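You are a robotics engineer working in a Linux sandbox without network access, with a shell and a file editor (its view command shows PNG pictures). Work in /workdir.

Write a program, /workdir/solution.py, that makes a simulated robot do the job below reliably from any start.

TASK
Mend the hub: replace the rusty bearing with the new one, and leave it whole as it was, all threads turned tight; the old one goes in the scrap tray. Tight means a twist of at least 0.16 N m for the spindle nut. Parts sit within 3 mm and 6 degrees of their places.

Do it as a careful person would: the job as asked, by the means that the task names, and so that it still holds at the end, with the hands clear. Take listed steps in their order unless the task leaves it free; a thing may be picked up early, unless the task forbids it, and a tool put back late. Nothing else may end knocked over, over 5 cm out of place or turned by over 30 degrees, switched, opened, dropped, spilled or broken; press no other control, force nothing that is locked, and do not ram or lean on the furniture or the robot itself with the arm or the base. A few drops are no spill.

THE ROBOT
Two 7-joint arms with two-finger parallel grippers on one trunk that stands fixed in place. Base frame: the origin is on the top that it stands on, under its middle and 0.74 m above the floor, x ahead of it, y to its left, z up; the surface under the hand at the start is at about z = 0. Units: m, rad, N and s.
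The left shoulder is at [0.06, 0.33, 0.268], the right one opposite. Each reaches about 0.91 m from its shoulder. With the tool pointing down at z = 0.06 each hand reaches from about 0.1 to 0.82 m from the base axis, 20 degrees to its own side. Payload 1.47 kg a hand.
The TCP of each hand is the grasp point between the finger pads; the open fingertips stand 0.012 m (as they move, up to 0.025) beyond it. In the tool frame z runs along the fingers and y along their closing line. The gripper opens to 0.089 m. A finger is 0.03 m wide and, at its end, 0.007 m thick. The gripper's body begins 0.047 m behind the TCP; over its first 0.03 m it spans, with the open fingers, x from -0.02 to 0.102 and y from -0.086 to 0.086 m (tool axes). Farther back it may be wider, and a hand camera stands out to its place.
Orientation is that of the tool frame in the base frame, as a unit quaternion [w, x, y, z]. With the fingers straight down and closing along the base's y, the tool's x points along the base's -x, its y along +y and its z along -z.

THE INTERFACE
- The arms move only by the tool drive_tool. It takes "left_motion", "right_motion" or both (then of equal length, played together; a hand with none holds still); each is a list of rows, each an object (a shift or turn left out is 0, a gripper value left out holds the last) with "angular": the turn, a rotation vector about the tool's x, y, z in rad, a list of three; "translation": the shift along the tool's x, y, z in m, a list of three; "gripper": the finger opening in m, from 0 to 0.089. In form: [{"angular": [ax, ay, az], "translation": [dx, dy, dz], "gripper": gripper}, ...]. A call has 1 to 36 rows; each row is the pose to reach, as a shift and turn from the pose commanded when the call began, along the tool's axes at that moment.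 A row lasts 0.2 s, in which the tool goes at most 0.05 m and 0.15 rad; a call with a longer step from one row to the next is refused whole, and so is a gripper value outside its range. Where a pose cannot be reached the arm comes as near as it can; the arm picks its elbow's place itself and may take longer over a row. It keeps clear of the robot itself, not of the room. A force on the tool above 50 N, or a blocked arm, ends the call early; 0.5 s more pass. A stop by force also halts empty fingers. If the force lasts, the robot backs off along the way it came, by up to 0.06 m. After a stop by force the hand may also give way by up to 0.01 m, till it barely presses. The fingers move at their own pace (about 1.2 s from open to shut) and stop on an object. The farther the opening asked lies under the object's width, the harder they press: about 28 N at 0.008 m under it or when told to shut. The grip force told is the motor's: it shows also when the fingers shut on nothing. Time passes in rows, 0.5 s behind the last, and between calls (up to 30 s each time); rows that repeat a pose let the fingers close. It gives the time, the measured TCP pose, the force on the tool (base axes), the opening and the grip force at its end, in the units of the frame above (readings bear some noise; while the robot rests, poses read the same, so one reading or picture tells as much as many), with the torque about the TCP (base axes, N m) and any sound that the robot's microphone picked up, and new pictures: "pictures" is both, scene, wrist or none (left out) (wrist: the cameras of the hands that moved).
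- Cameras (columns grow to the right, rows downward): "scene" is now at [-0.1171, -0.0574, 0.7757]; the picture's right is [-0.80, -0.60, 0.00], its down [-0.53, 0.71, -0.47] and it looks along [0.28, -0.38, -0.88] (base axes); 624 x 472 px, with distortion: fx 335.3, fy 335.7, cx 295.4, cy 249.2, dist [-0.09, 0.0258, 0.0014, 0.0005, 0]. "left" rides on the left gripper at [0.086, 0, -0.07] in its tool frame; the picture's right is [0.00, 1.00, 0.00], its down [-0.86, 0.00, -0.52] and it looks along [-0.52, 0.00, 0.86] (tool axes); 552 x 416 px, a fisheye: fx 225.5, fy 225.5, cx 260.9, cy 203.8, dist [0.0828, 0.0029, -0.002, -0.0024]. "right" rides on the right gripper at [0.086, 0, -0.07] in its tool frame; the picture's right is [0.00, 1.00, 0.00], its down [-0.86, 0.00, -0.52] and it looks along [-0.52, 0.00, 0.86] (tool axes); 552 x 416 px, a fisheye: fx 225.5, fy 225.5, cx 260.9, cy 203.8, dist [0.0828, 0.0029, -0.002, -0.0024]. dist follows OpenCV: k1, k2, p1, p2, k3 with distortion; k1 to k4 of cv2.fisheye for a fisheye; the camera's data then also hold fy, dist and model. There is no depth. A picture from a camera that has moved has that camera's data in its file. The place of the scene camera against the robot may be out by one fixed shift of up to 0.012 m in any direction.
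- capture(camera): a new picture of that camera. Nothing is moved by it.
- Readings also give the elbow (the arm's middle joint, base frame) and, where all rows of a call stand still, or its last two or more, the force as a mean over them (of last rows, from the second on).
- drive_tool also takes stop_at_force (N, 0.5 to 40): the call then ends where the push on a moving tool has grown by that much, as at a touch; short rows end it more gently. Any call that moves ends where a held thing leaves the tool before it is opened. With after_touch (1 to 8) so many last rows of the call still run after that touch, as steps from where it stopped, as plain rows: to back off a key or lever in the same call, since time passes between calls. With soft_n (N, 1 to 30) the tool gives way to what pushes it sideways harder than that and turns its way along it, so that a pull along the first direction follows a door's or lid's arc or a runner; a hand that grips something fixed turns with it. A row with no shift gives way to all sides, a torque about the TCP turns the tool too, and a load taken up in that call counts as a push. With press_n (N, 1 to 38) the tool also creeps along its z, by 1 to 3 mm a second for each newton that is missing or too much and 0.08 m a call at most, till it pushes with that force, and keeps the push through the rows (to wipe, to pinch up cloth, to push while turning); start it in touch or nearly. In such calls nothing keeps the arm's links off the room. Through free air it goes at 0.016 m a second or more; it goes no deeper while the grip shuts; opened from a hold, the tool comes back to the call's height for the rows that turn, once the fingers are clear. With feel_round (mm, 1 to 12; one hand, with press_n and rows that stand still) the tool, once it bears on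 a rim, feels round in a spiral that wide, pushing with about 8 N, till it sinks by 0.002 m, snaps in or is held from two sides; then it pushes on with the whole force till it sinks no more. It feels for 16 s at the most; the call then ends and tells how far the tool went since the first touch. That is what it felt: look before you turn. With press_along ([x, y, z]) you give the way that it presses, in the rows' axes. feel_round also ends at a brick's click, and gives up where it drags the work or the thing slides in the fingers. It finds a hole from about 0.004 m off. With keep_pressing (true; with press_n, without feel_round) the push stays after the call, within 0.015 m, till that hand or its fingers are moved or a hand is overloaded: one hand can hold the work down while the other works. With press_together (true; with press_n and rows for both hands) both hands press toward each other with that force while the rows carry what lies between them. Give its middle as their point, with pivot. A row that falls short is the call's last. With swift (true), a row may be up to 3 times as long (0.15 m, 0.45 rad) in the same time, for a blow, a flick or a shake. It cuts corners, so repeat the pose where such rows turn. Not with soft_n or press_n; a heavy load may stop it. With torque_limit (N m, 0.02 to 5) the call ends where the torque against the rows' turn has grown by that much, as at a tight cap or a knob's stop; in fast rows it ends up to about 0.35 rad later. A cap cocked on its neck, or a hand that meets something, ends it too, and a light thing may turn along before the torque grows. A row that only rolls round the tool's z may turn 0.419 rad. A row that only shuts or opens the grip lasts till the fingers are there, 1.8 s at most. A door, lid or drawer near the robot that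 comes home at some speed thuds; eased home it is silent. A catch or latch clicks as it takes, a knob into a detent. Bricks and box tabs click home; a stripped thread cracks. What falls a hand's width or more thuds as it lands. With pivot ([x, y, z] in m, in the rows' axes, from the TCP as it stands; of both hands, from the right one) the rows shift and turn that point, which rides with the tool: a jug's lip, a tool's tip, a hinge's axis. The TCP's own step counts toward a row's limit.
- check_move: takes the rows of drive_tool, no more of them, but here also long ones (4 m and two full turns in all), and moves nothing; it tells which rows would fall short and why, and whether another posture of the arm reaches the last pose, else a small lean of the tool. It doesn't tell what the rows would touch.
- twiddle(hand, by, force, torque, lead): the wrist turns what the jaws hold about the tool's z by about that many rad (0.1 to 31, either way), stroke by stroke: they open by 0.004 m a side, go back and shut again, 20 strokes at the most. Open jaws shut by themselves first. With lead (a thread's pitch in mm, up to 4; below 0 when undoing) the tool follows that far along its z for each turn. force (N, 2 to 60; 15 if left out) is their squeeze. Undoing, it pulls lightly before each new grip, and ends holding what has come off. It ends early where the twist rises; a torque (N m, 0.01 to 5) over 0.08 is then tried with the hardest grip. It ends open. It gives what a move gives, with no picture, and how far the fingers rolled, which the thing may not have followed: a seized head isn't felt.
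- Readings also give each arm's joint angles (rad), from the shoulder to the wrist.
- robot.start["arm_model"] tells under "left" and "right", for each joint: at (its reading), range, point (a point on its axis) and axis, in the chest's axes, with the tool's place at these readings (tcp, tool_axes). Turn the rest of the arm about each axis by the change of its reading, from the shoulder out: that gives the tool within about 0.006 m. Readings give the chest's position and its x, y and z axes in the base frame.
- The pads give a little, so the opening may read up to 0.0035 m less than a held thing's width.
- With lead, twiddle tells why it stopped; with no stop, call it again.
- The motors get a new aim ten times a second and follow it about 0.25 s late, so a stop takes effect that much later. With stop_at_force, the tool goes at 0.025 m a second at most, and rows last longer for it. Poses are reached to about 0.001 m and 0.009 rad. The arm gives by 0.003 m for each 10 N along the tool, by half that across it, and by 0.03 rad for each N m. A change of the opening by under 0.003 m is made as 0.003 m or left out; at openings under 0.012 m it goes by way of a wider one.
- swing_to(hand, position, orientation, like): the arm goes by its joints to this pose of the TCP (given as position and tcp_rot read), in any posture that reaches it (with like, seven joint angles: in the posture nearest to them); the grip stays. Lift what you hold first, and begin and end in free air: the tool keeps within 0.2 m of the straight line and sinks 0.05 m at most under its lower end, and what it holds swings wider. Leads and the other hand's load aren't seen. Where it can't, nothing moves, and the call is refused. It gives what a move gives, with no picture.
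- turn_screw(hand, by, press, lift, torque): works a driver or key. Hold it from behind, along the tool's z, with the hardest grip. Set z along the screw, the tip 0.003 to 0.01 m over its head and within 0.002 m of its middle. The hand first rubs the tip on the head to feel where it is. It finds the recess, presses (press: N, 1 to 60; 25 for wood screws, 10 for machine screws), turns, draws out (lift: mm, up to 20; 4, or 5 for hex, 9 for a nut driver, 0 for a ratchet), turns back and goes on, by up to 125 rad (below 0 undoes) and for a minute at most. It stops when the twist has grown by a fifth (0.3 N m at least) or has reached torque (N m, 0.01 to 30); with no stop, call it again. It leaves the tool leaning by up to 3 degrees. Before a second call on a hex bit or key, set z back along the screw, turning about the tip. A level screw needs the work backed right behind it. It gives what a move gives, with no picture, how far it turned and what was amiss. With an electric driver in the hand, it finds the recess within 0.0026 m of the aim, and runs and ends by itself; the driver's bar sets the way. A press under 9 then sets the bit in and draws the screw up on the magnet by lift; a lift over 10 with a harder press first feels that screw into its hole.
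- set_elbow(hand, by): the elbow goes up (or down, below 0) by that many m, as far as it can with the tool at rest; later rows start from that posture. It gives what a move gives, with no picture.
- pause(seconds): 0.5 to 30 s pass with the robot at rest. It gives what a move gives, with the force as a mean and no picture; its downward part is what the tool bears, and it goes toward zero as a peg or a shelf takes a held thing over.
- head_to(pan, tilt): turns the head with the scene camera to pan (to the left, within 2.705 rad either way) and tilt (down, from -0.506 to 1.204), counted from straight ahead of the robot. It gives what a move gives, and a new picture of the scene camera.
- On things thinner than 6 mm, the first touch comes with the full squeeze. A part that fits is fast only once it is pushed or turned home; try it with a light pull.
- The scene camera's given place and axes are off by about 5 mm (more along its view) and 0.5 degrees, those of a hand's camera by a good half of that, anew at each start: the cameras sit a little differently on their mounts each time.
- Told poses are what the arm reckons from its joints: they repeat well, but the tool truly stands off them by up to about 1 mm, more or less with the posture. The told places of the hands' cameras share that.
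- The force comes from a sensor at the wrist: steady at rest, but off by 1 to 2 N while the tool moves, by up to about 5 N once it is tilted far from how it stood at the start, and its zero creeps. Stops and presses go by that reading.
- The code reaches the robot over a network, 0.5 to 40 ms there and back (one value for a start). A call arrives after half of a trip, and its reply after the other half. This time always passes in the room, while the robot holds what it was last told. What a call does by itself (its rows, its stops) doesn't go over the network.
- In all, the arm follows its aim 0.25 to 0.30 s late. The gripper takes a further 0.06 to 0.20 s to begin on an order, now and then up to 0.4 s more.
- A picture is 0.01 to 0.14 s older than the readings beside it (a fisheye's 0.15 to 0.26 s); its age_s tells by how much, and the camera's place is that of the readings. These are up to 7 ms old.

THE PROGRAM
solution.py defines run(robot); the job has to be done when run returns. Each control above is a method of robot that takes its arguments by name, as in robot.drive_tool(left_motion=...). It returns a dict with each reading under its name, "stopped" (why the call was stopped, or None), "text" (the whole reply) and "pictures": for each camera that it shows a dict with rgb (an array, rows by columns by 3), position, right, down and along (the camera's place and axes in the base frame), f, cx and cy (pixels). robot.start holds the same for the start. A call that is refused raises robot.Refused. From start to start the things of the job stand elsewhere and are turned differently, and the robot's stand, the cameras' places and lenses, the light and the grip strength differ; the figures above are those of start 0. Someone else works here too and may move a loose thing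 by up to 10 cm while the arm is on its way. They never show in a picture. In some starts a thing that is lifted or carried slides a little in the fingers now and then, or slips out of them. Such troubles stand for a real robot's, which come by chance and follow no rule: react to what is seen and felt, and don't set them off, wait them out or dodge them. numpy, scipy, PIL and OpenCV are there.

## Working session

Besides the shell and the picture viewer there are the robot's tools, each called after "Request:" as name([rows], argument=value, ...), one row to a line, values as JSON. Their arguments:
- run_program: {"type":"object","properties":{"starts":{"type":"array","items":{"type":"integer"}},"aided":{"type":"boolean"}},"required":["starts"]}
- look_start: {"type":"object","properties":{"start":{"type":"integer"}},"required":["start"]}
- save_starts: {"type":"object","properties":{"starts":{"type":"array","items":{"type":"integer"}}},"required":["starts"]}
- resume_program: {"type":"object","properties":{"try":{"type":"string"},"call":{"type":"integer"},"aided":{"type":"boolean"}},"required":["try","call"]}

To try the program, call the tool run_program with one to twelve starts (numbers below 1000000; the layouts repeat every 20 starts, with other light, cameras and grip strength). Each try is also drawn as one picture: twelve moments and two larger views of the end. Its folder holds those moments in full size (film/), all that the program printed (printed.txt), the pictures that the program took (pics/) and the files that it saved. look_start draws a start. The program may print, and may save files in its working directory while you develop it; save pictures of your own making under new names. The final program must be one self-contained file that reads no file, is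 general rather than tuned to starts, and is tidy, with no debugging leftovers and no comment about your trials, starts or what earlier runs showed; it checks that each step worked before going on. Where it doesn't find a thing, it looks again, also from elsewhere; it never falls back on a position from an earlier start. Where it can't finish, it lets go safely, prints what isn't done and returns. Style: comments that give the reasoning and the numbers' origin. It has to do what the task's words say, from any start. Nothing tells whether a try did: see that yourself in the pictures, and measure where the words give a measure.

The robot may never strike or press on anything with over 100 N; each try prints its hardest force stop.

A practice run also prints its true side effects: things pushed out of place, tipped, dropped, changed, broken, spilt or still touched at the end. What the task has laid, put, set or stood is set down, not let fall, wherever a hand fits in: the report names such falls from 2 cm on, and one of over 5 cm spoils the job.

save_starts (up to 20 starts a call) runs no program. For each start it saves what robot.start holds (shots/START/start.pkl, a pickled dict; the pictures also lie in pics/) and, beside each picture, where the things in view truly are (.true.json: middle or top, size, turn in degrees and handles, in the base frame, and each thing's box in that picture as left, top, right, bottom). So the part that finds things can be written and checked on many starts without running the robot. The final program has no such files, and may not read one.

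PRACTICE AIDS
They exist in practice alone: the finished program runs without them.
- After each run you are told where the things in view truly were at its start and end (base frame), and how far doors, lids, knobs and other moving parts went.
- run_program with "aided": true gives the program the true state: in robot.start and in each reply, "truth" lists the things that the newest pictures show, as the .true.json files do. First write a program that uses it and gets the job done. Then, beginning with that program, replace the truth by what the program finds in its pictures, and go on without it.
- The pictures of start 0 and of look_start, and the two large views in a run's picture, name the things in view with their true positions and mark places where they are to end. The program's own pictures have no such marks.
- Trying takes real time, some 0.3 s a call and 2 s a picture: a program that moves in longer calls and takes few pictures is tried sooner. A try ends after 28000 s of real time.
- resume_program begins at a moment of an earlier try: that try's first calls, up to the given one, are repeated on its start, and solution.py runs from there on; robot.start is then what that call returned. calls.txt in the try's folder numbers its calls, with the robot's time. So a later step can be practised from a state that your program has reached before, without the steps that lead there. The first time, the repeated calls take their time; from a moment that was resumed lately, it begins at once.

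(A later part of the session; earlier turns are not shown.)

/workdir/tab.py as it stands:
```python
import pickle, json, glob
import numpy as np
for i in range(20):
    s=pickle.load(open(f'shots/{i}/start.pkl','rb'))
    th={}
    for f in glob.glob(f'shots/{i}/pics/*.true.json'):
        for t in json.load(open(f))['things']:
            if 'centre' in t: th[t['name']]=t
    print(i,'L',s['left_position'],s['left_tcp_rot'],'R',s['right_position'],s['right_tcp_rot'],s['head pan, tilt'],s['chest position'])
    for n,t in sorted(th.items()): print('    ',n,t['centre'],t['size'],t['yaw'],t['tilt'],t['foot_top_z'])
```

View /workdir/pics/m.png

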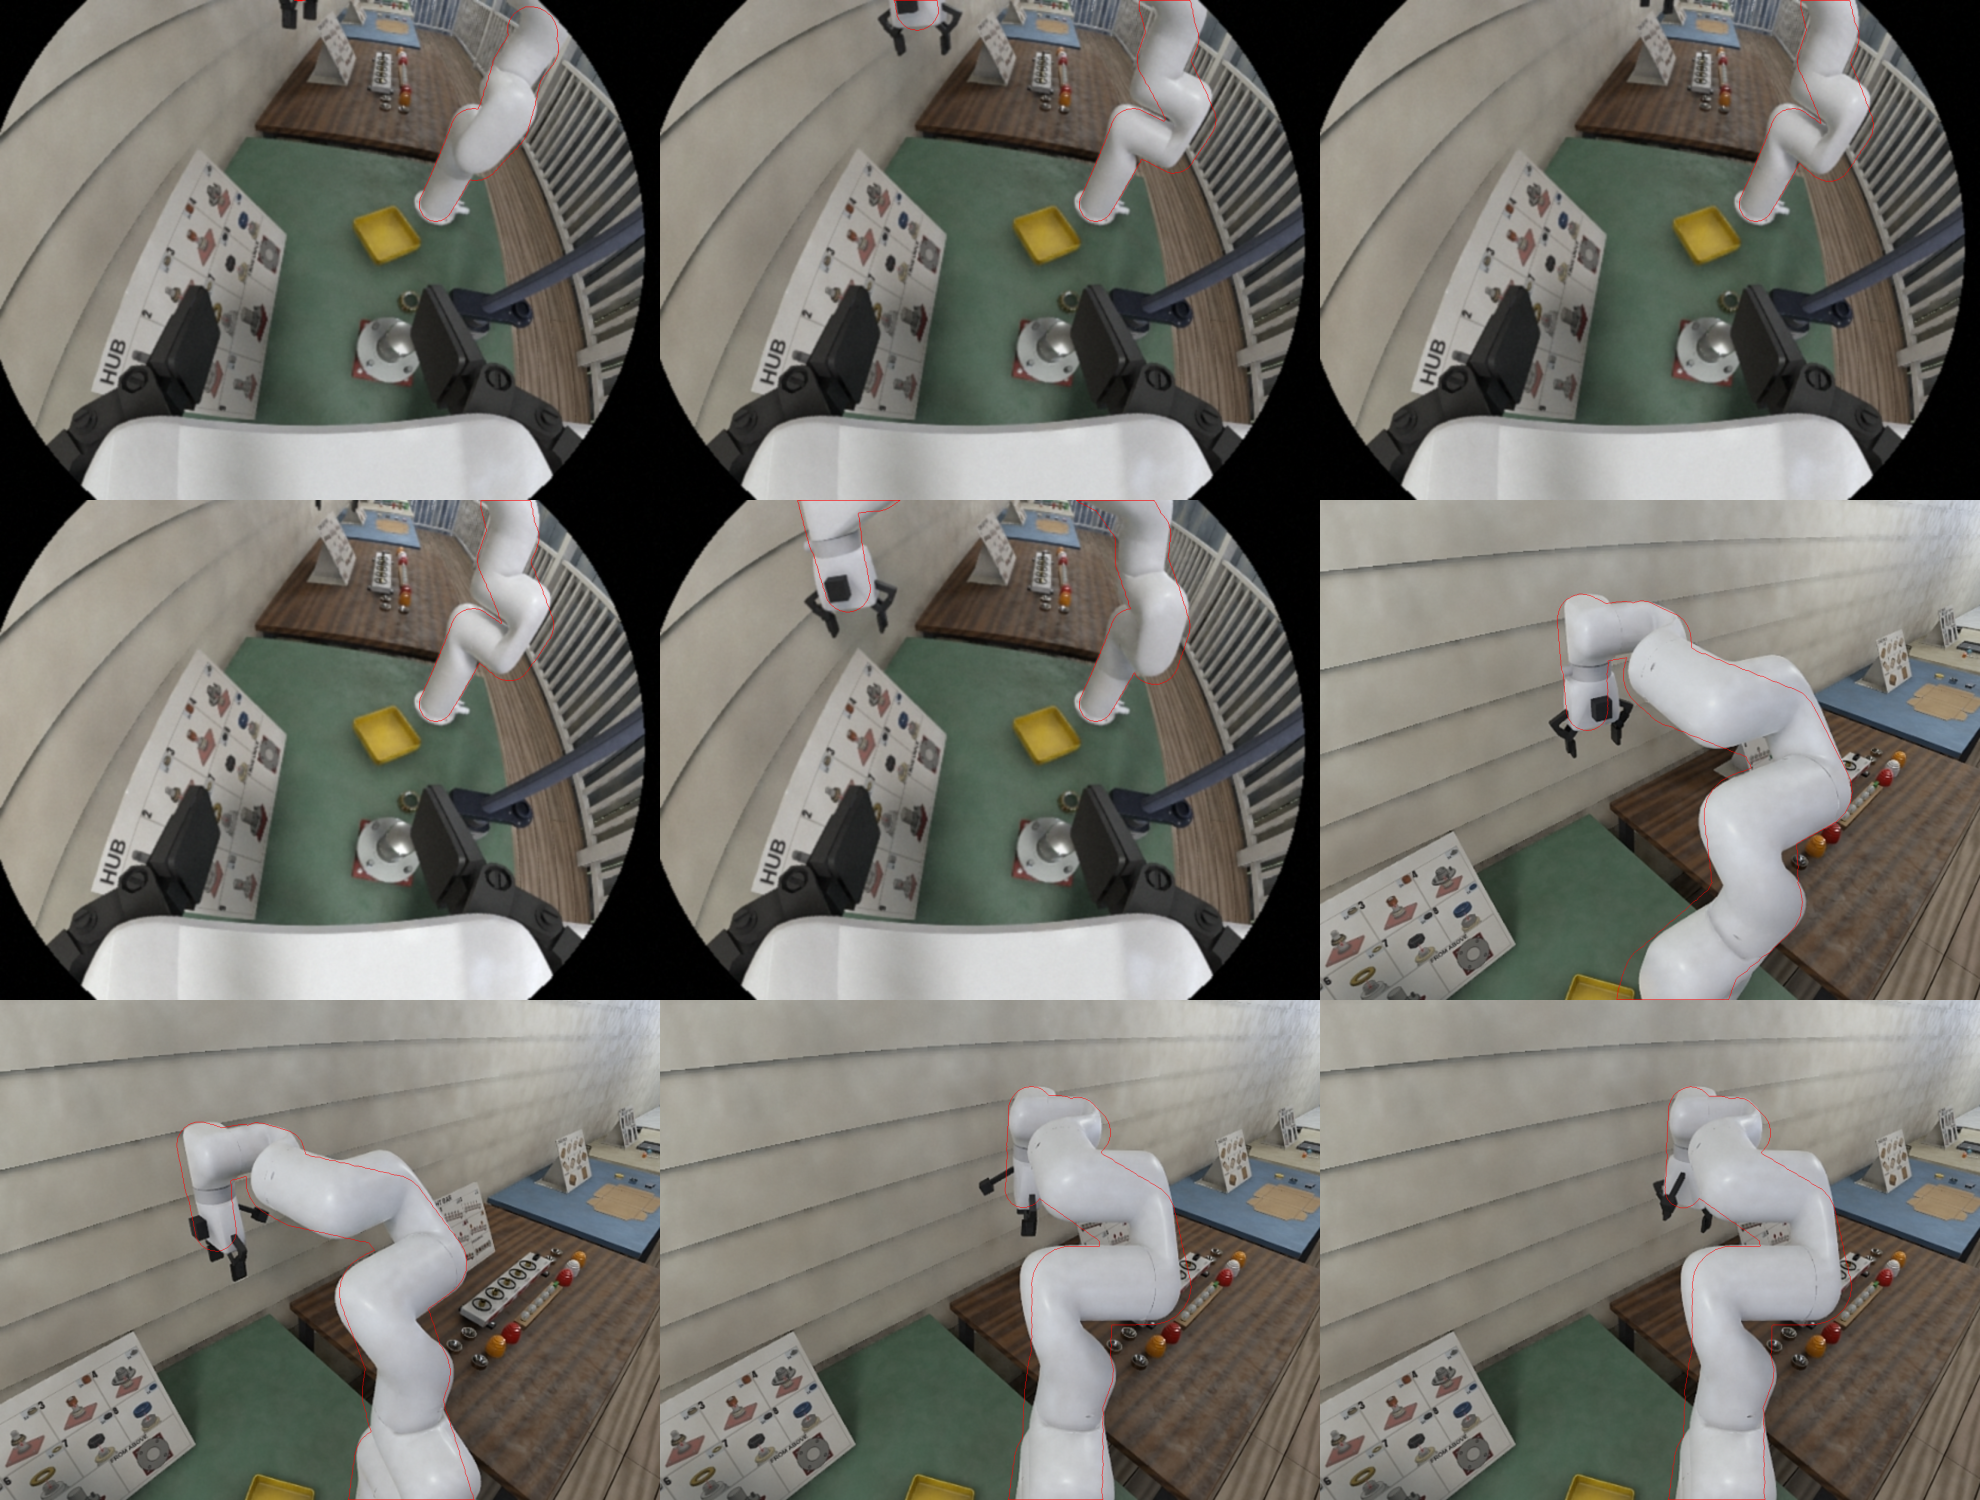

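```bash
cd /workdir; ls; ls dev runs; cat dev/base.py dev/kin.py
```

```text
dev
pics
runs
shots
solution.py
start0
tab.py
dev:
base.py
cam.py
e1.py
e2.py
e3.py
e4.py
e5.py
e6.py
e7.py
e8.py
e9.py
fitik.py
geo1.py
geo2.py
geo3.py
kin.py
links.py
mont.py

runs:
002_start0
003_start0
004_start0
005_start0
006_start0
007_start0
008_start0
009_start0
010_start0
011_start0
012_start17
import numpy as np, cv2, pickle, json
from scipy.spatial.transform import Rotation as Rot

def quat_R(q): return Rot.from_quat([q[1],q[2],q[3],q[0]]).as_matrix()
def R_quat(R):
    x,y,z,w=Rot.from_matrix(R).as_quat(); return [float(w),float(x),float(y),float(z)]
def Rz(a): return Rot.from_rotvec([0,0,a]).as_matrix()
DOWN=np.diag([-1.,1,-1])
def down(yaw,pitch=0.0): return Rz(yaw)@DOWN@Rot.from_rotvec([0,pitch,0]).as_matrix()
CAM=np.array([0.086,0,-0.07])

class Arm:
    def __init__(s,robot,hand):
        s.r=robot; s.h=hand; s.last=robot.start
        s.p=np.array(robot.start[hand+'_position']); s.R=quat_R(robot.start[hand+'_tcp_rot'])
    def rd(s,k): return np.array(s.last[s.h+'_'+k])
    def sync(s,rep):
        s.last=rep; s.p=s.rd('position'); s.R=quat_R(s.rd('tcp_rot'))
    def show(s,tag=''):
        print(tag,'t',s.last['clock'],'p',s.rd('position'),'F',s.rd('force'),'T',s.rd('torque'),'w',s.rd('grip_width'),s.rd('finger_force'),'stop',(s.last['stopped'] or '')[:90])
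    def rows(s,p,R,step=0.045,ang=0.14,n=None):
        d=s.R.T@(np.array(p)-s.p); a=Rot.from_matrix(s.R.T@R).as_rotvec()
        n=n or max(1,int(np.ceil(max(np.linalg.norm(d)/step,np.linalg.norm(a)/ang))))
        return [dict(translation=(d*k/n).tolist(),angular=(a*k/n).tolist()) for k in range(1,n+1)]
    def move(s,p,R=None,grip=None,step=0.045,hold=0,**kw):
        R=s.R if R is None else R
        while True:
            rows=s.rows(p,R,step)
            part=rows[:36-hold]
            final=len(part)==len(rows)
            if final: part=part+[dict(part[-1]) for _ in range(hold)]
            if grip is not None:
                for r in part: r['gripper']=grip
            rep=s.r.drive_tool(**{s.h+'_motion':part},**kw)
            s.last=rep
            if rep['stopped']:
                s.sync(rep); return rep
            s.p=s.p+s.R@np.array(part[-1]['translation']); s.R=s.R@Rot.from_rotvec(part[-1]['angular']).as_matrix()
            if 'out of reach' in rep['text'] or np.linalg.norm(s.p-s.rd('position'))>0.012 : extra(rep); raise RuntimeError('short')
            if final: return rep
    def grip(s,w):
        s.last=s.r.drive_tool(**{s.h+'_motion':[dict(gripper=w)]}); return s.last
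    def swing(s,p,R,like=None):
        kw={} if like is None else dict(like=list(like))
        rep=s.r.swing_to(hand=s.h,position=[float(v) for v in p],orientation=R_quat(R),**kw); s.sync(rep); return rep
    def pic(s):
        return s.r.capture(camera=s.h)['pictures'][s.h]

def truth(rep,only=''):
    for t in rep.get('truth') or []:
        if 'centre' in t and 'leaflet' not in t['name'] and only in t['name']: print('   TRUE',t['name'],t['centre'],t['size'],t['yaw'],t['tilt'],t['foot_top_z'],{k:v for k,v in t.items() if k not in('name','centre','size','yaw','tilt','foot_top_z','box')})
def extra(rep):
    known=('clock','left_','right_','chest','head')
    t=[l for l in rep['text'].split('\n') if not l.startswith(known) and 'joints allow' not in l and 'stops so far' not in l and not l.startswith('stopped in')]
    if t: print('   TEXT',t)
def tip(w): return 0.0124+np.sqrt(0.055**2-(0.035465-(0.089-w)/2)**2)-0.042039
class Kin:
    def __init__(s,m,chest=(0,0,0.268)):
        s.at=np.array(m['at']); s.lo,s.hi=np.array(m['range']).T
        s.pt=np.array(m['point'])+chest; s.ax=np.array(m['axis']); s.ax/=np.linalg.norm(s.ax,axis=1)[:,None]
        s.tcp=np.array(m['tcp'])+chest; s.R0=Rot.from_matrix(np.array(m['tool_axes']).T).as_matrix()
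    def fk(s,q):
        R=np.eye(3); t=np.zeros(3); P=[];A=[]
        for i in range(7):
            P.append(R@s.pt[i]+t); A.append(R@s.ax[i])
            Ri=cv2.Rodrigues(s.ax[i]*(q[i]-s.at[i]))[0]
            t=t+R@(s.pt[i]-Ri@s.pt[i]); R=R@Ri
        return R@s.tcp+t,R@s.R0,np.array(P),np.array(A)
    def jac(s,q):
        p,R,P,A=s.fk(q); return p,R,np.vstack([np.cross(A,p-P).T,A.T])
    def ik(s,q,p,R,it=50,pref=None):
        q=np.array(q,float)
        for k in range(it):
            p0,R0,J=s.jac(q); e=np.r_[p-p0,cv2.Rodrigues(R@R0.T)[0].ravel()]
            Ji=J.T@np.linalg.inv(J@J.T+1e-4*np.eye(6)); dq=Ji@e
            if pref is not None: dq+=(np.eye(7)-np.linalg.pinv(J)@J)@pref(q)*0.3
            q=np.clip(q+dq*min(1,0.3/(abs(dq).max()+1e-9)),s.lo,s.hi)
            if pref is None and abs(e).max()<1e-5: break
        return q,abs(e).max()
```

```bash
cd /workdir; cat dev/cam.py dev/links.py dev/mont.py; python3 tab.py
```

```text
import numpy as np, cv2, json, glob, pickle
def project(pic,P):
    d=np.asarray(P,float)-pic['position']
    x,y,z=d@np.array(pic['right']),d@np.array(pic['down']),d@np.array(pic['along'])
    k=pic['dist']
    if pic['model']=='fisheye':
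        r=np.hypot(x,y)+1e-12; t=np.arctan2(r,z); s=t*(1+k[0]*t**2+k[1]*t**4+k[2]*t**6+k[3]*t**8)/r
        u,v=x*s,y*s; ok=t<1.12
    else:
        zz=np.maximum(z,1e-6); a,b=x/zz,y/zz; r2=a*a+b*b; g=1+k[0]*r2+k[1]*r2**2+k[4]*r2**3
        u=a*g+2*k[2]*a*b+k[3]*(r2+2*a*a); v=b*g+k[2]*(r2+2*b*b)+2*k[3]*a*b; ok=(z>0)&(r2<2.0)
    u=u*pic['f']+pic['cx']; v=v*pic['fy']+pic['cy']
    return u,v,ok
def load(fn):
    p=json.load(open(fn[:-4]+'.json')); p={k:(np.array(v) if isinstance(v,list) else v) for k,v in p.items()}
    p['rgb']=cv2.imread(fn)[:,:,::-1].copy(); return p
def ortho(pic,x0,x1,y0,y1,res,z=0):
    xs=np.arange(x1,x0,-res); ys=np.arange(y1,y0,-res)
    X,Y=np.meshgrid(xs,ys,indexing='ij'); u,v,ok=project(pic,np.dstack([X,Y,X*0+z]))
    u=np.where(ok,u,-9).astype('f4')
    return cv2.remap(pic['rgb'],u,v.astype('f4'),cv2.INTER_LINEAR)
def things(i):
    th={}
    for f in glob.glob(f'/workdir/shots/{i}/pics/*.true.json'):
        for t in json.load(open(f))['things']:
            if 'centre' in t: th[t['name']]=t
    return th
LINKS=[(0,0.048,[(0,0,0.02),(0,0,0.155)]),
(1,0.048,[(0,0,0.155),(0,0,0.268),(0,0.06,0.268)]),
(2,0.048,[(0,0.06,0.268),(0,0.1,0.268),(0,0.1,0.35),(0,0,0.43),(0,0,0.48)]),
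(3,0.045,[(0,0,0.48),(0.0525,0,0.561),(0.0525,-0.06,0.561)]),
(4,0.045,[(0.0525,-0.06,0.561),(0.0525,-0.09,0.561),(0,-0.08,0.62),(-0.025,0,0.70),(-0.025,0,0.74)]),
(5,0.04,[(-0.025,0,0.74),(-0.025,-0.07,0.84),(-0.025,-0.07,0.9035)]),
(6,0.042,[(-0.025,-0.04,0.9035),(-0.025,0,0.9035),(-0.101,0,0.9035),(-0.101,0,0.98)]),
(7,0.04,[(-0.101,0,0.98),(-0.101,0,1.07)])]
import sys,cv2,numpy as np
# usage: mont.py out cols scale [crop x0,y0,x1,y1] files...
out,cols,sc=sys.argv[1],int(sys.argv[2]),float(sys.argv[3]); fs=sys.argv[4:]
crop=None
if ',' in fs[0]: crop=[int(v) for v in fs[0].split(',')]; fs=fs[1:]
ims=[]
for f in fs:
    m=cv2.imread(f)
    if crop: m=m[crop[1]:crop[3],crop[0]:crop[2]]
    m=cv2.resize(m,None,fx=sc,fy=sc,interpolation=cv2.INTER_CUBIC if sc>1 else cv2.INTER_AREA)
    p=f.split('/'); cv2.putText(m,(p[-3] if len(p)>2 else '')+' '+p[-1][:-4],(3,14),0,0.45,(0,255,255),1)
    ims.append(m)
h=max(m.shape[0] for m in ims); w=max(m.shape[1] for m in ims)
ims=[np.pad(m,((0,h-m.shape[0]),(0,w-m.shape[1]),(0,0))) for m in ims]
while len(ims)%cols: ims.append(ims[0]*0)
cv2.imwrite(out,np.vstack([np.hstack(ims[i:i+cols]) for i in range(0,len(ims),cols)]))
0 L [0.4627, -0.0158, 0.3157] [0.0, 0.0, 1.0, 0.0] R [0.3812, -0.5001, 0.3706] [0.0, -0.001, 1.0, -0.001] [-0.929, 1.08] [-0.0001, -0.0, 0.268]
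     alloy hub body [0.222, -0.155, 0.053] [0.128, 0.128, 0.066] -90.0 0 [0.02, 0.086]
     grease cap [0.222, -0.155, 0.102] [0.056, 0.056, 0.056] -90.0 0 [0.074, 0.13]
     new bearing [0.094, -0.178, 0.01] [0.053, 0.053, 0.02] -148.0 0 [0.0, 0.02]
     scrap tray [0.258, -0.426, 0.015] [0.13, 0.13, 0.03] -82.0 0 [0.0, 0.03]
     trailer hub leaflet [0.538, -0.085, 0.133] [0.42, 0.193, 0.265] -88.0 0 [0.0, 0.265]
1 L [0.1871, 0.7103, 0.3806] [0.0, 0.002, 1.0, 0.0] R [0.4612, 0.0308, 0.3126] [-0.002, 0.001, 1.0, -0.001] [0.213, 1.199] [0.0, -0.0, 0.2681]
     alloy hub body [0.122, 0.195, 0.053] [0.128, 0.128, 0.066] -90.0 0 [0.02, 0.086]
     grease cap [0.122, 0.195, 0.102] [0.056, 0.056, 0.056] -90.0 0 [0.074, 0.13]
     new bearing [0.232, 0.187, 0.01] [0.053, 0.053, 0.02] -1.0 0 [0.0, 0.02]
     scrap tray [0.221, -0.112, 0.015] [0.13, 0.13, 0.03] -56.0 0 [0.0, 0.03]
     trailer hub leaflet [0.463, 0.246, 0.133] [0.42, 0.193, 0.265] -78.0 0 [0.0, 0.265]
2 L [0.3163, -0.051, 0.402] [0.0, 0.0, 1.0, 0.0] R [0.3326, -0.4176, 0.3527] [0.001, -0.001, 1.0, 0.0] [-0.545, 1.072] [0.0001, -0.0001, 0.268]
     alloy hub body [0.222, -0.155, 0.053] [0.128, 0.128, 0.066] -90.0 0 [0.02, 0.086]
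     grease cap [0.222, -0.155, 0.102] [0.056, 0.056, 0.056] -90.0 0 [0.074, 0.13]
     new bearing [0.204, -0.287, 0.01] [0.053, 0.053, 0.02] 15.0 0 [0.0, 0.02]
     scrap tray [0.288, -0.447, 0.015] [0.13, 0.13, 0.03] -69.0 0 [0.0, 0.03]
     trailer hub leaflet [0.528, -0.085, 0.133] [0.42, 0.193, 0.265] -83.0 0 [0.0, 0.265]
3 L [0.4552, -0.0826, 0.3046] [0.0, 0.0, 1.0, -0.001] R [0.412, -0.4859, 0.3287] [-0.001, 0.0, 1.0, 0.0] [-0.934, 0.988] [-0.0001, -0.0, 0.268]
     alloy hub body [0.196, -0.165, 0.053] [0.128, 0.128, 0.066] -45.0 0 [0.02, 0.086]
     grease cap [0.196, -0.165, 0.102] [0.056, 0.056, 0.056] -45.0 0 [0.074, 0.13]
     new bearing [0.325, -0.21, 0.01] [0.053, 0.053, 0.02] 98.0 0 [0.0, 0.02]
     scrap tray [0.332, -0.435, 0.015] [0.13, 0.13, 0.03] -77.0 0 [0.0, 0.03]
     trailer hub leaflet [0.473, -0.015, 0.133] [0.42, 0.193, 0.265] -39.0 0 [0.0, 0.265]
4 L [0.3605, 0.5297, 0.3228] [0.001, 0.0, 1.0, -0.001] R [0.3897, 0.0384, 0.3108] [0.0, 0.0, 1.0, 0.0] [-0.082, 1.239] [0.0, -0.0, 0.2678]
     alloy hub body [0.172, 0.195, 0.053] [0.128, 0.128, 0.066] -90.0 0 [0.02, 0.086]
     grease cap [0.172, 0.195, 0.102] [0.056, 0.056, 0.056] -90.0 0 [0.074, 0.13]
     new bearing [0.133, 0.016, 0.01] [0.053, 0.053, 0.02] -144.0 0 [0.0, 0.02]
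     scrap tray [0.137, -0.122, 0.015] [0.13, 0.13, 0.03] -103.0 0 [0.0, 0.03]
     trailer hub leaflet [0.48, 0.238, 0.133] [0.42, 0.193, 0.265] -73.0 0 [0.0, 0.265]
5 L [0.3766, 0.2691, 0.3916] [-0.001, 0.0, 1.0, 0.0] R [0.3842, -0.0792, 0.3103] [-0.001, 0.001, 1.0, 0.0] [0.152, 1.204] [-0.0001, -0.0001, 0.268]
     alloy hub body [0.172, 0.095, 0.053] [0.128, 0.128, 0.066] -90.0 0 [0.02, 0.086]
     grease cap [0.172, 0.095, 0.102] [0.056, 0.056, 0.056] -90.0 0 [0.074, 0.13]
     new bearing [0.154, -0.032, 0.01] [0.053, 0.053, 0.02] -159.0 0 [0.0, 0.02]
     scrap tray [0.285, -0.183, 0.015] [0.13, 0.13, 0.03] -100.0 0 [0.0, 0.03]
     trailer hub leaflet [0.485, 0.153, 0.133] [0.42, 0.193, 0.265] -78.0 0 [0.0, 0.265]
6 L [0.3859, -0.0656, 0.3323] [0.0, 0.0, 1.0, 0.0] R [0.3612, -0.3762, 0.4017] [0.002, 0.003, 1.0, 0.001] [-0.407, 1.073] [0.0001, 0.0002, 0.2681]
     alloy hub body [0.196, -0.165, 0.053] [0.128, 0.128, 0.066] -45.0 0 [0.02, 0.086]
     grease cap [0.196, -0.165, 0.102] [0.056, 0.056, 0.056] -45.0 0 [0.074, 0.13]
     new bearing [0.222, -0.303, 0.01] [0.053, 0.053, 0.02] 20.0 0 [0.0, 0.02]
     scrap tray [0.351, -0.442, 0.015] [0.13, 0.13, 0.03] -74.0 0 [0.0, 0.03]
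     trailer hub leaflet [0.414, -0.031, 0.133] [0.42, 0.193, 0.265] -28.0 0 [0.0, 0.265]
7 L [0.3888, 0.2505, 0.3307] [0.0, 0.0, 1.0, 0.0] R [0.3825, -0.0837, 0.3598] [0.0, 0.0, 1.0, 0.0] [0.326, 1.031] [0.0001, 0.0, 0.268]
     alloy hub body [0.545, 0.078, 0.053] [0.128, 0.128, 0.066] 180.0 0 [0.02, 0.086]
     grease cap [0.545, 0.078, 0.102] [0.056, 0.056, 0.056] 180.0 0 [0.074, 0.13]
     new bearing [0.537, 0.219, 0.01] [0.053, 0.053, 0.02] 134.0 0 [0.0, 0.02]
     scrap tray [0.265, 0.137, 0.015] [0.13, 0.13, 0.03] -146.0 0 [0.0, 0.03]
     trailer hub leaflet [0.669, -0.194, 0.133] [0.42, 0.193, 0.265] -160.0 0 [0.0, 0.265]
8 L [0.3167, -0.0494, 0.3931] [0.001, 0.0, 1.0, 0.0] R [0.3718, -0.5222, 0.3094] [0.0, 0.002, 1.0, 0.0] [-0.632, 0.941] [-0.0, -0.0, 0.2679]
     alloy hub body [0.196, -0.165, 0.053] [0.128, 0.128, 0.066] -45.0 0 [0.02, 0.086]
     grease cap [0.196, -0.165, 0.102] [0.056, 0.056, 0.056] -45.0 0 [0.074, 0.13]
     new bearing [0.352, -0.263, 0.01] [0.053, 0.053, 0.02] -163.0 0 [0.0, 0.02]
     scrap tray [0.275, -0.37, 0.015] [0.13, 0.13, 0.03] -31.0 0 [0.0, 0.03]
     trailer hub leaflet [0.355, 0.039, 0.133] [0.42, 0.193, 0.265] -37.0 0 [0.0, 0.265]
9 L [0.4629, -0.0017, 0.3549] [0.0, 0.0, 1.0, 0.0] R [0.3178, -0.3778, 0.3912] [0.0, 0.001, 1.0, 0.0] [-0.78, 1.054] [-0.0, 0.0001, 0.268]
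     alloy hub body [0.267, -0.236, 0.053] [0.128, 0.128, 0.066] -45.0 0 [0.02, 0.086]
     grease cap [0.267, -0.236, 0.102] [0.056, 0.056, 0.056] -45.0 0 [0.074, 0.13]
     new bearing [0.222, -0.376, 0.01] [0.053, 0.053, 0.02] -161.0 0 [0.0, 0.02]
     scrap tray [0.451, -0.431, 0.015] [0.13, 0.13, 0.03] -28.0 0 [0.0, 0.03]
     trailer hub leaflet [0.532, -0.125, 0.133] [0.42, 0.193, 0.265] -34.0 0 [0.0, 0.265]
10 L [0.3199, -0.0253, 0.3974] [0.0, 0.0, 1.0, 0.0] R [0.4046, -0.4965, 0.2986] [0.0, 0.002, 1.0, 0.001] [-0.405, 1.101] [-0.0001, -0.0, 0.2681]
     alloy hub body [0.196, -0.165, 0.053] [0.128, 0.128, 0.066] -45.0 0 [0.02, 0.086]
     grease cap [0.196, -0.165, 0.102] [0.056, 0.056, 0.056] -45.0 0 [0.074, 0.13]
     new bearing [0.35, -0.258, 0.01] [0.053, 0.053, 0.02] 46.0 0 [0.0, 0.02]
     scrap tray [0.275, -0.419, 0.015] [0.13, 0.13, 0.03] -13.0 0 [0.0, 0.03]
     trailer hub leaflet [0.461, -0.072, 0.133] [0.42, 0.193, 0.265] -44.0 0 [0.0, 0.265]
11 L [0.3666, 0.5436, 0.3183] [0.0, 0.0, 1.0, 0.0] R [0.4622, 0.0219, 0.3411] [0.0, -0.001, 1.0, -0.001] [0.244, 1.178] [-0.0, -0.0, 0.2679]
     alloy hub body [0.222, 0.245, 0.053] [0.128, 0.128, 0.066] -90.0 0 [0.02, 0.086]
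     grease cap [0.222, 0.245, 0.102] [0.056, 0.056, 0.056] -90.0 0 [0.074, 0.13]
     new bearing [0.218, 0.117, 0.01] [0.053, 0.053, 0.02] 59.0 0 [0.0, 0.02]
     trailer hub leaflet [0.57, 0.35, 0.133] [0.42, 0.193, 0.265] -75.0 0 [0.0, 0.265]
12 L [0.3182, -0.0365, 0.3854] [0.0, 0.0, 1.0, 0.0] R [0.3301, -0.4409, 0.3996] [0.0, 0.0, 1.0, 0.0] [-0.539, 0.969] [-0.0002, 0.0, 0.2681]
     alloy hub body [0.267, -0.236, 0.053] [0.128, 0.128, 0.066] -45.0 0 [0.02, 0.086]
     grease cap [0.267, -0.236, 0.102] [0.056, 0.056, 0.056] -45.0 0 [0.074, 0.13]
     new bearing [0.354, -0.334, 0.01] [0.053, 0.053, 0.02] -57.0 0 [0.0, 0.02]
     scrap tray [0.482, -0.439, 0.015] [0.13, 0.13, 0.03] -29.0 0 [0.0, 0.03]
     trailer hub leaflet [0.378, 0.02, 0.133] [0.42, 0.193, 0.265] -47.0 0 [0.0, 0.265]
13 L [0.3621, 0.4527, 0.3129] [-0.001, 0.0, 1.0, 0.0] R [0.4625, -0.0166, 0.3658] [0.0, 0.0, 1.0, 0.0] [-0.18, 1.239] [-0.0001, 0.0003, 0.268]
     alloy hub body [0.122, 0.145, 0.053] [0.128, 0.128, 0.066] -90.0 0 [0.02, 0.086]
     grease cap [0.122, 0.145, 0.102] [0.056, 0.056, 0.056] -90.0 0 [0.074, 0.13]
     new bearing [0.094, -0.036, 0.01] [0.053, 0.053, 0.02] 174.0 0 [0.0, 0.02]
     trailer hub leaflet [0.484, 0.224, 0.133] [0.42, 0.193, 0.265] -79.0 0 [0.0, 0.265]
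14 L [0.4622, -0.0306, 0.2953] [0.0, 0.0, 1.0, -0.001] R [0.3974, -0.4794, 0.3768] [0.0, 0.0, 1.0, 0.0] [-0.384, 1.061] [0.0001, 0.0, 0.268]
     alloy hub body [0.196, -0.165, 0.053] [0.128, 0.128, 0.066] -45.0 0 [0.02, 0.086]
     grease cap [0.196, -0.165, 0.102] [0.056, 0.056, 0.056] -45.0 0 [0.074, 0.13]
     new bearing [0.287, -0.293, 0.01] [0.053, 0.053, 0.02] -87.0 0 [0.0, 0.02]
     scrap tray [0.422, -0.374, 0.015] [0.13, 0.13, 0.03] -24.0 0 [0.0, 0.03]
     trailer hub leaflet [0.419, -0.021, 0.133] [0.42, 0.193, 0.265] -37.0 0 [0.0, 0.265]
15 L [0.3173, -0.0447, 0.3856] [0.0, -0.001, 1.0, -0.001] R [0.3742, -0.4357, 0.309] [0.001, 0.0, 1.0, 0.0] [-0.546, 0.979] [-0.0, 0.0002, 0.268]
     alloy hub body [0.267, -0.236, 0.053] [0.128, 0.128, 0.066] -45.0 0 [0.02, 0.086]
     grease cap [0.267, -0.236, 0.102] [0.056, 0.056, 0.056] -45.0 0 [0.074, 0.13]
     new bearing [0.227, -0.396, 0.01] [0.053, 0.053, 0.02] -118.0 0 [0.0, 0.02]
     scrap tray [0.457, -0.44, 0.015] [0.13, 0.13, 0.03] -37.0 0 [0.0, 0.03]
     trailer hub leaflet [0.45, -0.047, 0.133] [0.42, 0.193, 0.265] -60.0 0 [0.0, 0.265]
16 L [0.3191, -0.0337, 0.3858] [0.001, -0.001, 1.0, 0.0] R [0.3657, -0.4275, 0.3987] [0.0, -0.001, 1.0, 0.0] [-0.682, 1.025] [0.0001, 0.0001, 0.268]
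     alloy hub body [0.196, -0.236, 0.053] [0.128, 0.128, 0.066] -45.0 0 [0.02, 0.086]
     grease cap [0.196, -0.236, 0.102] [0.056, 0.056, 0.056] -45.0 0 [0.074, 0.13]
     new bearing [0.337, -0.253, 0.01] [0.053, 0.053, 0.02] 40.0 0 [0.0, 0.02]
     scrap tray [0.368, -0.474, 0.015] [0.13, 0.13, 0.03] -34.0 0 [0.0, 0.03]
     trailer hub leaflet [0.374, 0.032, 0.133] [0.42, 0.193, 0.265] -28.0 0 [0.0, 0.265]
17 L [0.3212, 0.2246, 0.3811] [0.0, 0.0, 1.0, 0.0] R [0.3743, -0.1152, 0.3694] [0.0, 0.0, 1.0, 0.0] [-0.194, 1.063] [0.0, 0.0001, 0.2679]
     alloy hub body [0.172, 0.095, 0.053] [0.128, 0.128, 0.066] -90.0 0 [0.02, 0.086]
     grease cap [0.172, 0.095, 0.102] [0.056, 0.056, 0.056] -90.0 0 [0.074, 0.13]
     new bearing [0.13, -0.024, 0.01] [0.053, 0.053, 0.02] 119.0 0 [0.0, 0.02]
     scrap tray [0.199, -0.19, 0.015] [0.13, 0.13, 0.03] -54.0 0 [0.0, 0.03]
     trailer hub leaflet [0.514, 0.081, 0.133] [0.42, 0.193, 0.265] -83.0 0 [0.0, 0.265]
18 L [0.319, -0.0299, 0.3779] [0.0, 0.0, 1.0, 0.0] R [0.3631, -0.5499, 0.4023] [0.001, 0.0, 1.0, -0.001] [-0.653, 0.984] [-0.0001, -0.0, 0.268]
     alloy hub body [0.267, -0.236, 0.053] [0.128, 0.128, 0.066] -45.0 0 [0.02, 0.086]
     grease cap [0.267, -0.236, 0.102] [0.056, 0.056, 0.056] -45.0 0 [0.074, 0.13]
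     new bearing [0.389, -0.359, 0.01] [0.053, 0.053, 0.02] -69.0 0 [0.0, 0.02]
     scrap tray [0.421, -0.517, 0.015] [0.13, 0.13, 0.03] -59.0 0 [0.0, 0.03]
     trailer hub leaflet [0.342, -0.026, 0.133] [0.42, 0.193, 0.265] -51.0 0 [0.0, 0.265]
19 L [0.3918, -0.0021, 0.3865] [0.0, 0.0, 1.0, 0.0] R [0.3623, -0.5287, 0.3417] [0.0, 0.001, 1.0, 0.0] [-0.339, 1.042] [-0.0002, 0.0001, 0.2679]
     alloy hub body [0.196, -0.165, 0.053] [0.128, 0.128, 0.066] -45.0 0 [0.02, 0.086]
     grease cap [0.196, -0.165, 0.102] [0.056, 0.056, 0.056] -45.0 0 [0.074, 0.13]
     new bearing [0.32, -0.2, 0.01] [0.053, 0.053, 0.02] -31.0 0 [0.0, 0.02]
     scrap tray [0.485, -0.315, 0.015] [0.13, 0.13, 0.03] -19.0 0 [0.0, 0.03]
     trailer hub leaflet [0.357, 0.034, 0.133] [0.42, 0.193, 0.265] -46.0 0 [0.0, 0.265]
```

View /workdir/start0/pics/000_scene.png

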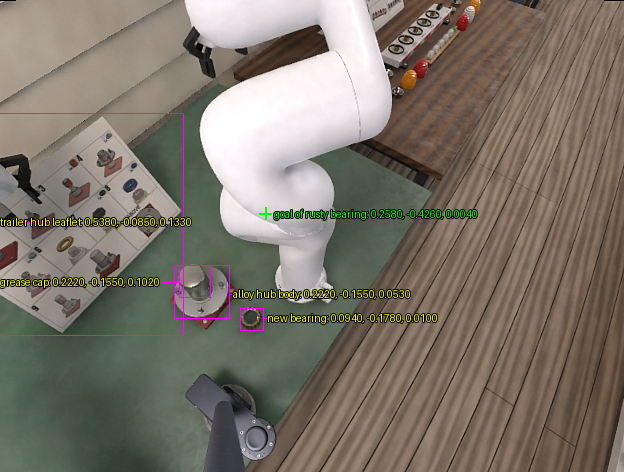

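```bash
cd /workdir; cat dev/e6.py; echo -----; cat dev/e7.py; echo ----; cat dev/e8.py; ls runs/008_start0 runs/008_start0/pics | head -80; tail -5 runs/008_start0/calls.txt | cut -c1-200
```

```text
def run(robot):
    L=Arm(robot,'left')
    H=np.array([0.222,-0.155,0])
    Rt=down(-1.0,-0.6)
    off=Rt@np.array([-0.003,0,0.012])
    G=H+[0,0,0.031]-off
    L.move(G+[0,0,0.11],Rt,grip=0.07); L.move(G+[0,0,0.06]); L.move(G,stop_at_force=4); L.show('down'); L.pic()
    L.grip(0.04); L.show('rusty'); L.pic()
    for k in range(1,10):
        L.move(G+[0,0,0.003*k],hold=1); L.show(); extra(L.last)
    L.move(G+[0,0,0.11],step=0.01); L.show(); truth(robot.capture(camera='left'),'rusty')
    P=np.array([0.33,-0.09,0.007])-off
    L.move(P+[0,0,0.135]); L.move(P+[0,0,0.012]); L.move(P+[0,0,-0.01],step=0.001,stop_at_force=3); L.show('put')
    L.grip(0.07); L.move(P+[0,0,0.04]); truth(robot.capture(camera='left'),'rusty'); L.move(P+[0,0,0.15])
    N=np.array([0.094,-0.178,0])
    Rt=down(-1.6,-0.6); off=Rt@np.array([-0.003,0,0.014])
    L.move(N+[0.03,0.03,0.17],Rt); L.show()
    for h in (0.0075,):
        G=N+[0,0,0.0]-off
        L.move(G+[0,0,0.05]); L.pic();L.move(G+[0,0,0.015],grip=0.053+0.012); L.move(G+[0,0,0.0],step=0.001,stop_at_force=3); L.show('touch')
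        z=L.p[2]; L.move(L.p+[0,0,0.005]); L.grip(0.04); L.show('new'); L.pic(); z=L.rd('position')[2]
    L.move(L.p+[0,0,0.14]); truth(robot.capture(camera='left'),'new')
    G=H-off; G[2]=z
    L.move(G+[0,0,0.125]); truth(robot.capture(camera='left'),'new')
    L.move(G+[0,0,0.015],step=0.004,stop_at_force=4); L.show('new down'); print('bottom',L.rd('position')[2]-z); truth(robot.capture(camera='left'),'new')
    for k in range(10):
        L.move(L.p+[0,0,-0.002],hold=1); L.show(); extra(L.last)
        if L.rd('force')[2]>22: break
    truth(robot.capture(camera='left'),'new')
    L.grip(0.07); L.move(G+[0,0,0.14]); truth(robot.capture(camera='left'),'new')
-----
def run(robot):
    L=Arm(robot,'left')
    H=np.array([0.222,-0.155,0])
    N=np.array([0.094,-0.178,0])
    L.move(L.p*[1,1,0]+[0,0,0.17])
    Rt=down(-1.6,-0.68); off=Rt@np.array([0.0135,0,tip(0.052)-0.001])
    L.move(N+[0.03,0.03,0.17],Rt); L.show()
    G=N-off
    L.move(G+[0,0,0.05]);L.move(G+[0,0,0.012],grip=0.059); L.move(G+[0,0,-0.005],step=0.001,stop_at_force=2); L.show('touch'); print(L.p-G)
    L.move(L.rd('position')*[0,0,1]+G*[1,1,0]+[0,0,0.0022],hold=1); L.grip(0.043); L.show('new'); L.pic(); z=L.rd('position')[2]
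    L.move(L.p+[0,0,0.14]); truth(robot.capture(camera='left'),'new')
    G=H-off; G[2]=z
    L.move(G+[0,0,0.125]); truth(robot.capture(camera='left'),'new')
    L.move(G+[0,0,0.015],step=0.004,stop_at_force=4); L.show('new down'); print('bottom',L.rd('position')[2]-z); truth(robot.capture(camera='left'),'new')
    for k in range(10):
        L.move(L.p+[0,0,-0.002],hold=1); L.show(); extra(L.last)
        if L.rd('force')[2]>22 or L.last['stopped']: break
    truth(robot.capture(camera='left'),'new')
    L.grip(0.07); L.move(G+[0,0,0.14]); truth(robot.capture(camera='left'),'new')
----
def run(robot):
    L=Arm(robot,'left')
    H=np.array([0.222,-0.155,0])
    R=down(-1.0)
    L.move(H+[0,0,0.2],R); print(L.rd('joint angles'),L.rd('elbow'))
    def pick(P,zt,w,name,op=0.014,Rr=R):
        P=np.array(list(P)+[0]); z=zt+tip(w)
        L.move(L.p*[1,1,0]+[0,0,0.22]); L.move(P+[0,0,0.22],Rr,grip=w+op); L.move(P+[0,0,z+0.01]); L.move(P+[0,0,z],hold=1,stop_at_force=4)
        L.grip(w-0.02); L.show('pick '+name); z=L.rd('position')[2]
        L.move(P+[0,0,0.22]); L.move(H+[0,0,0.22],R); return z
    def fit(z,seat,name,op,press=15,start=0.116):
        L.move(H+[0,0,z+start]); truth(robot.capture(camera='left'),name)
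        L.move(H+[0,0,z+seat-0.004],step=0.004,stop_at_force=3); L.show('down %.4f'%(L.rd('position')[2]-z)); extra(L.last)
        for k in range(14):
            L.move(L.p+[0,0,-0.002],hold=1); L.show('  %.4f'%(L.rd('position')[2]-z)); extra(L.last)
            if L.rd('force')[2]>press or L.last['stopped']: break
        L.move(L.rd('position')*[0,0,1]+H)
        if op: L.grip(op); L.move(H+[0,0,0.16]); truth(robot.capture(camera='left'),name)
    z=pick((0.349,-0.2),0.014,0.037,'spacer'); fit(z,0.044,'spacer',0.055,8)
    z=pick((0.3,0.2695),0.040,0.056,'hub'); fit(z,0.020,'hub',0.07,8)
    z=pick((0.3,0.1295),0.0135,0.042,'outer'); fit(z,0.074,'outer',0.06,24)
    z=pick((0.21,0.02),0.001,0.046,'washer'); fit(z,0.096,'washer',0.06,4)
    z=pick((0.2795,-0.0095),0.003,0.032,'nut',0.02,down(-1.0+np.pi/6)); fit(z,0.101,'nut',0,4)
runs/008_start0:
calls.txt
film
film.png
pics
printed.txt
solution.py

runs/008_start0/pics:
263_left.json
263_left.png
265_left.json
265_left.png
267_left.json
267_left.png
269_left.json
269_left.png
280_left.json
280_left.png
284_left.json
284_left.png
242 433.7 s drive_tool
243 433.8 s capture
244 435.8 s drive_tool
245 437.3 s drive_tool
246 437.3 s capture
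```

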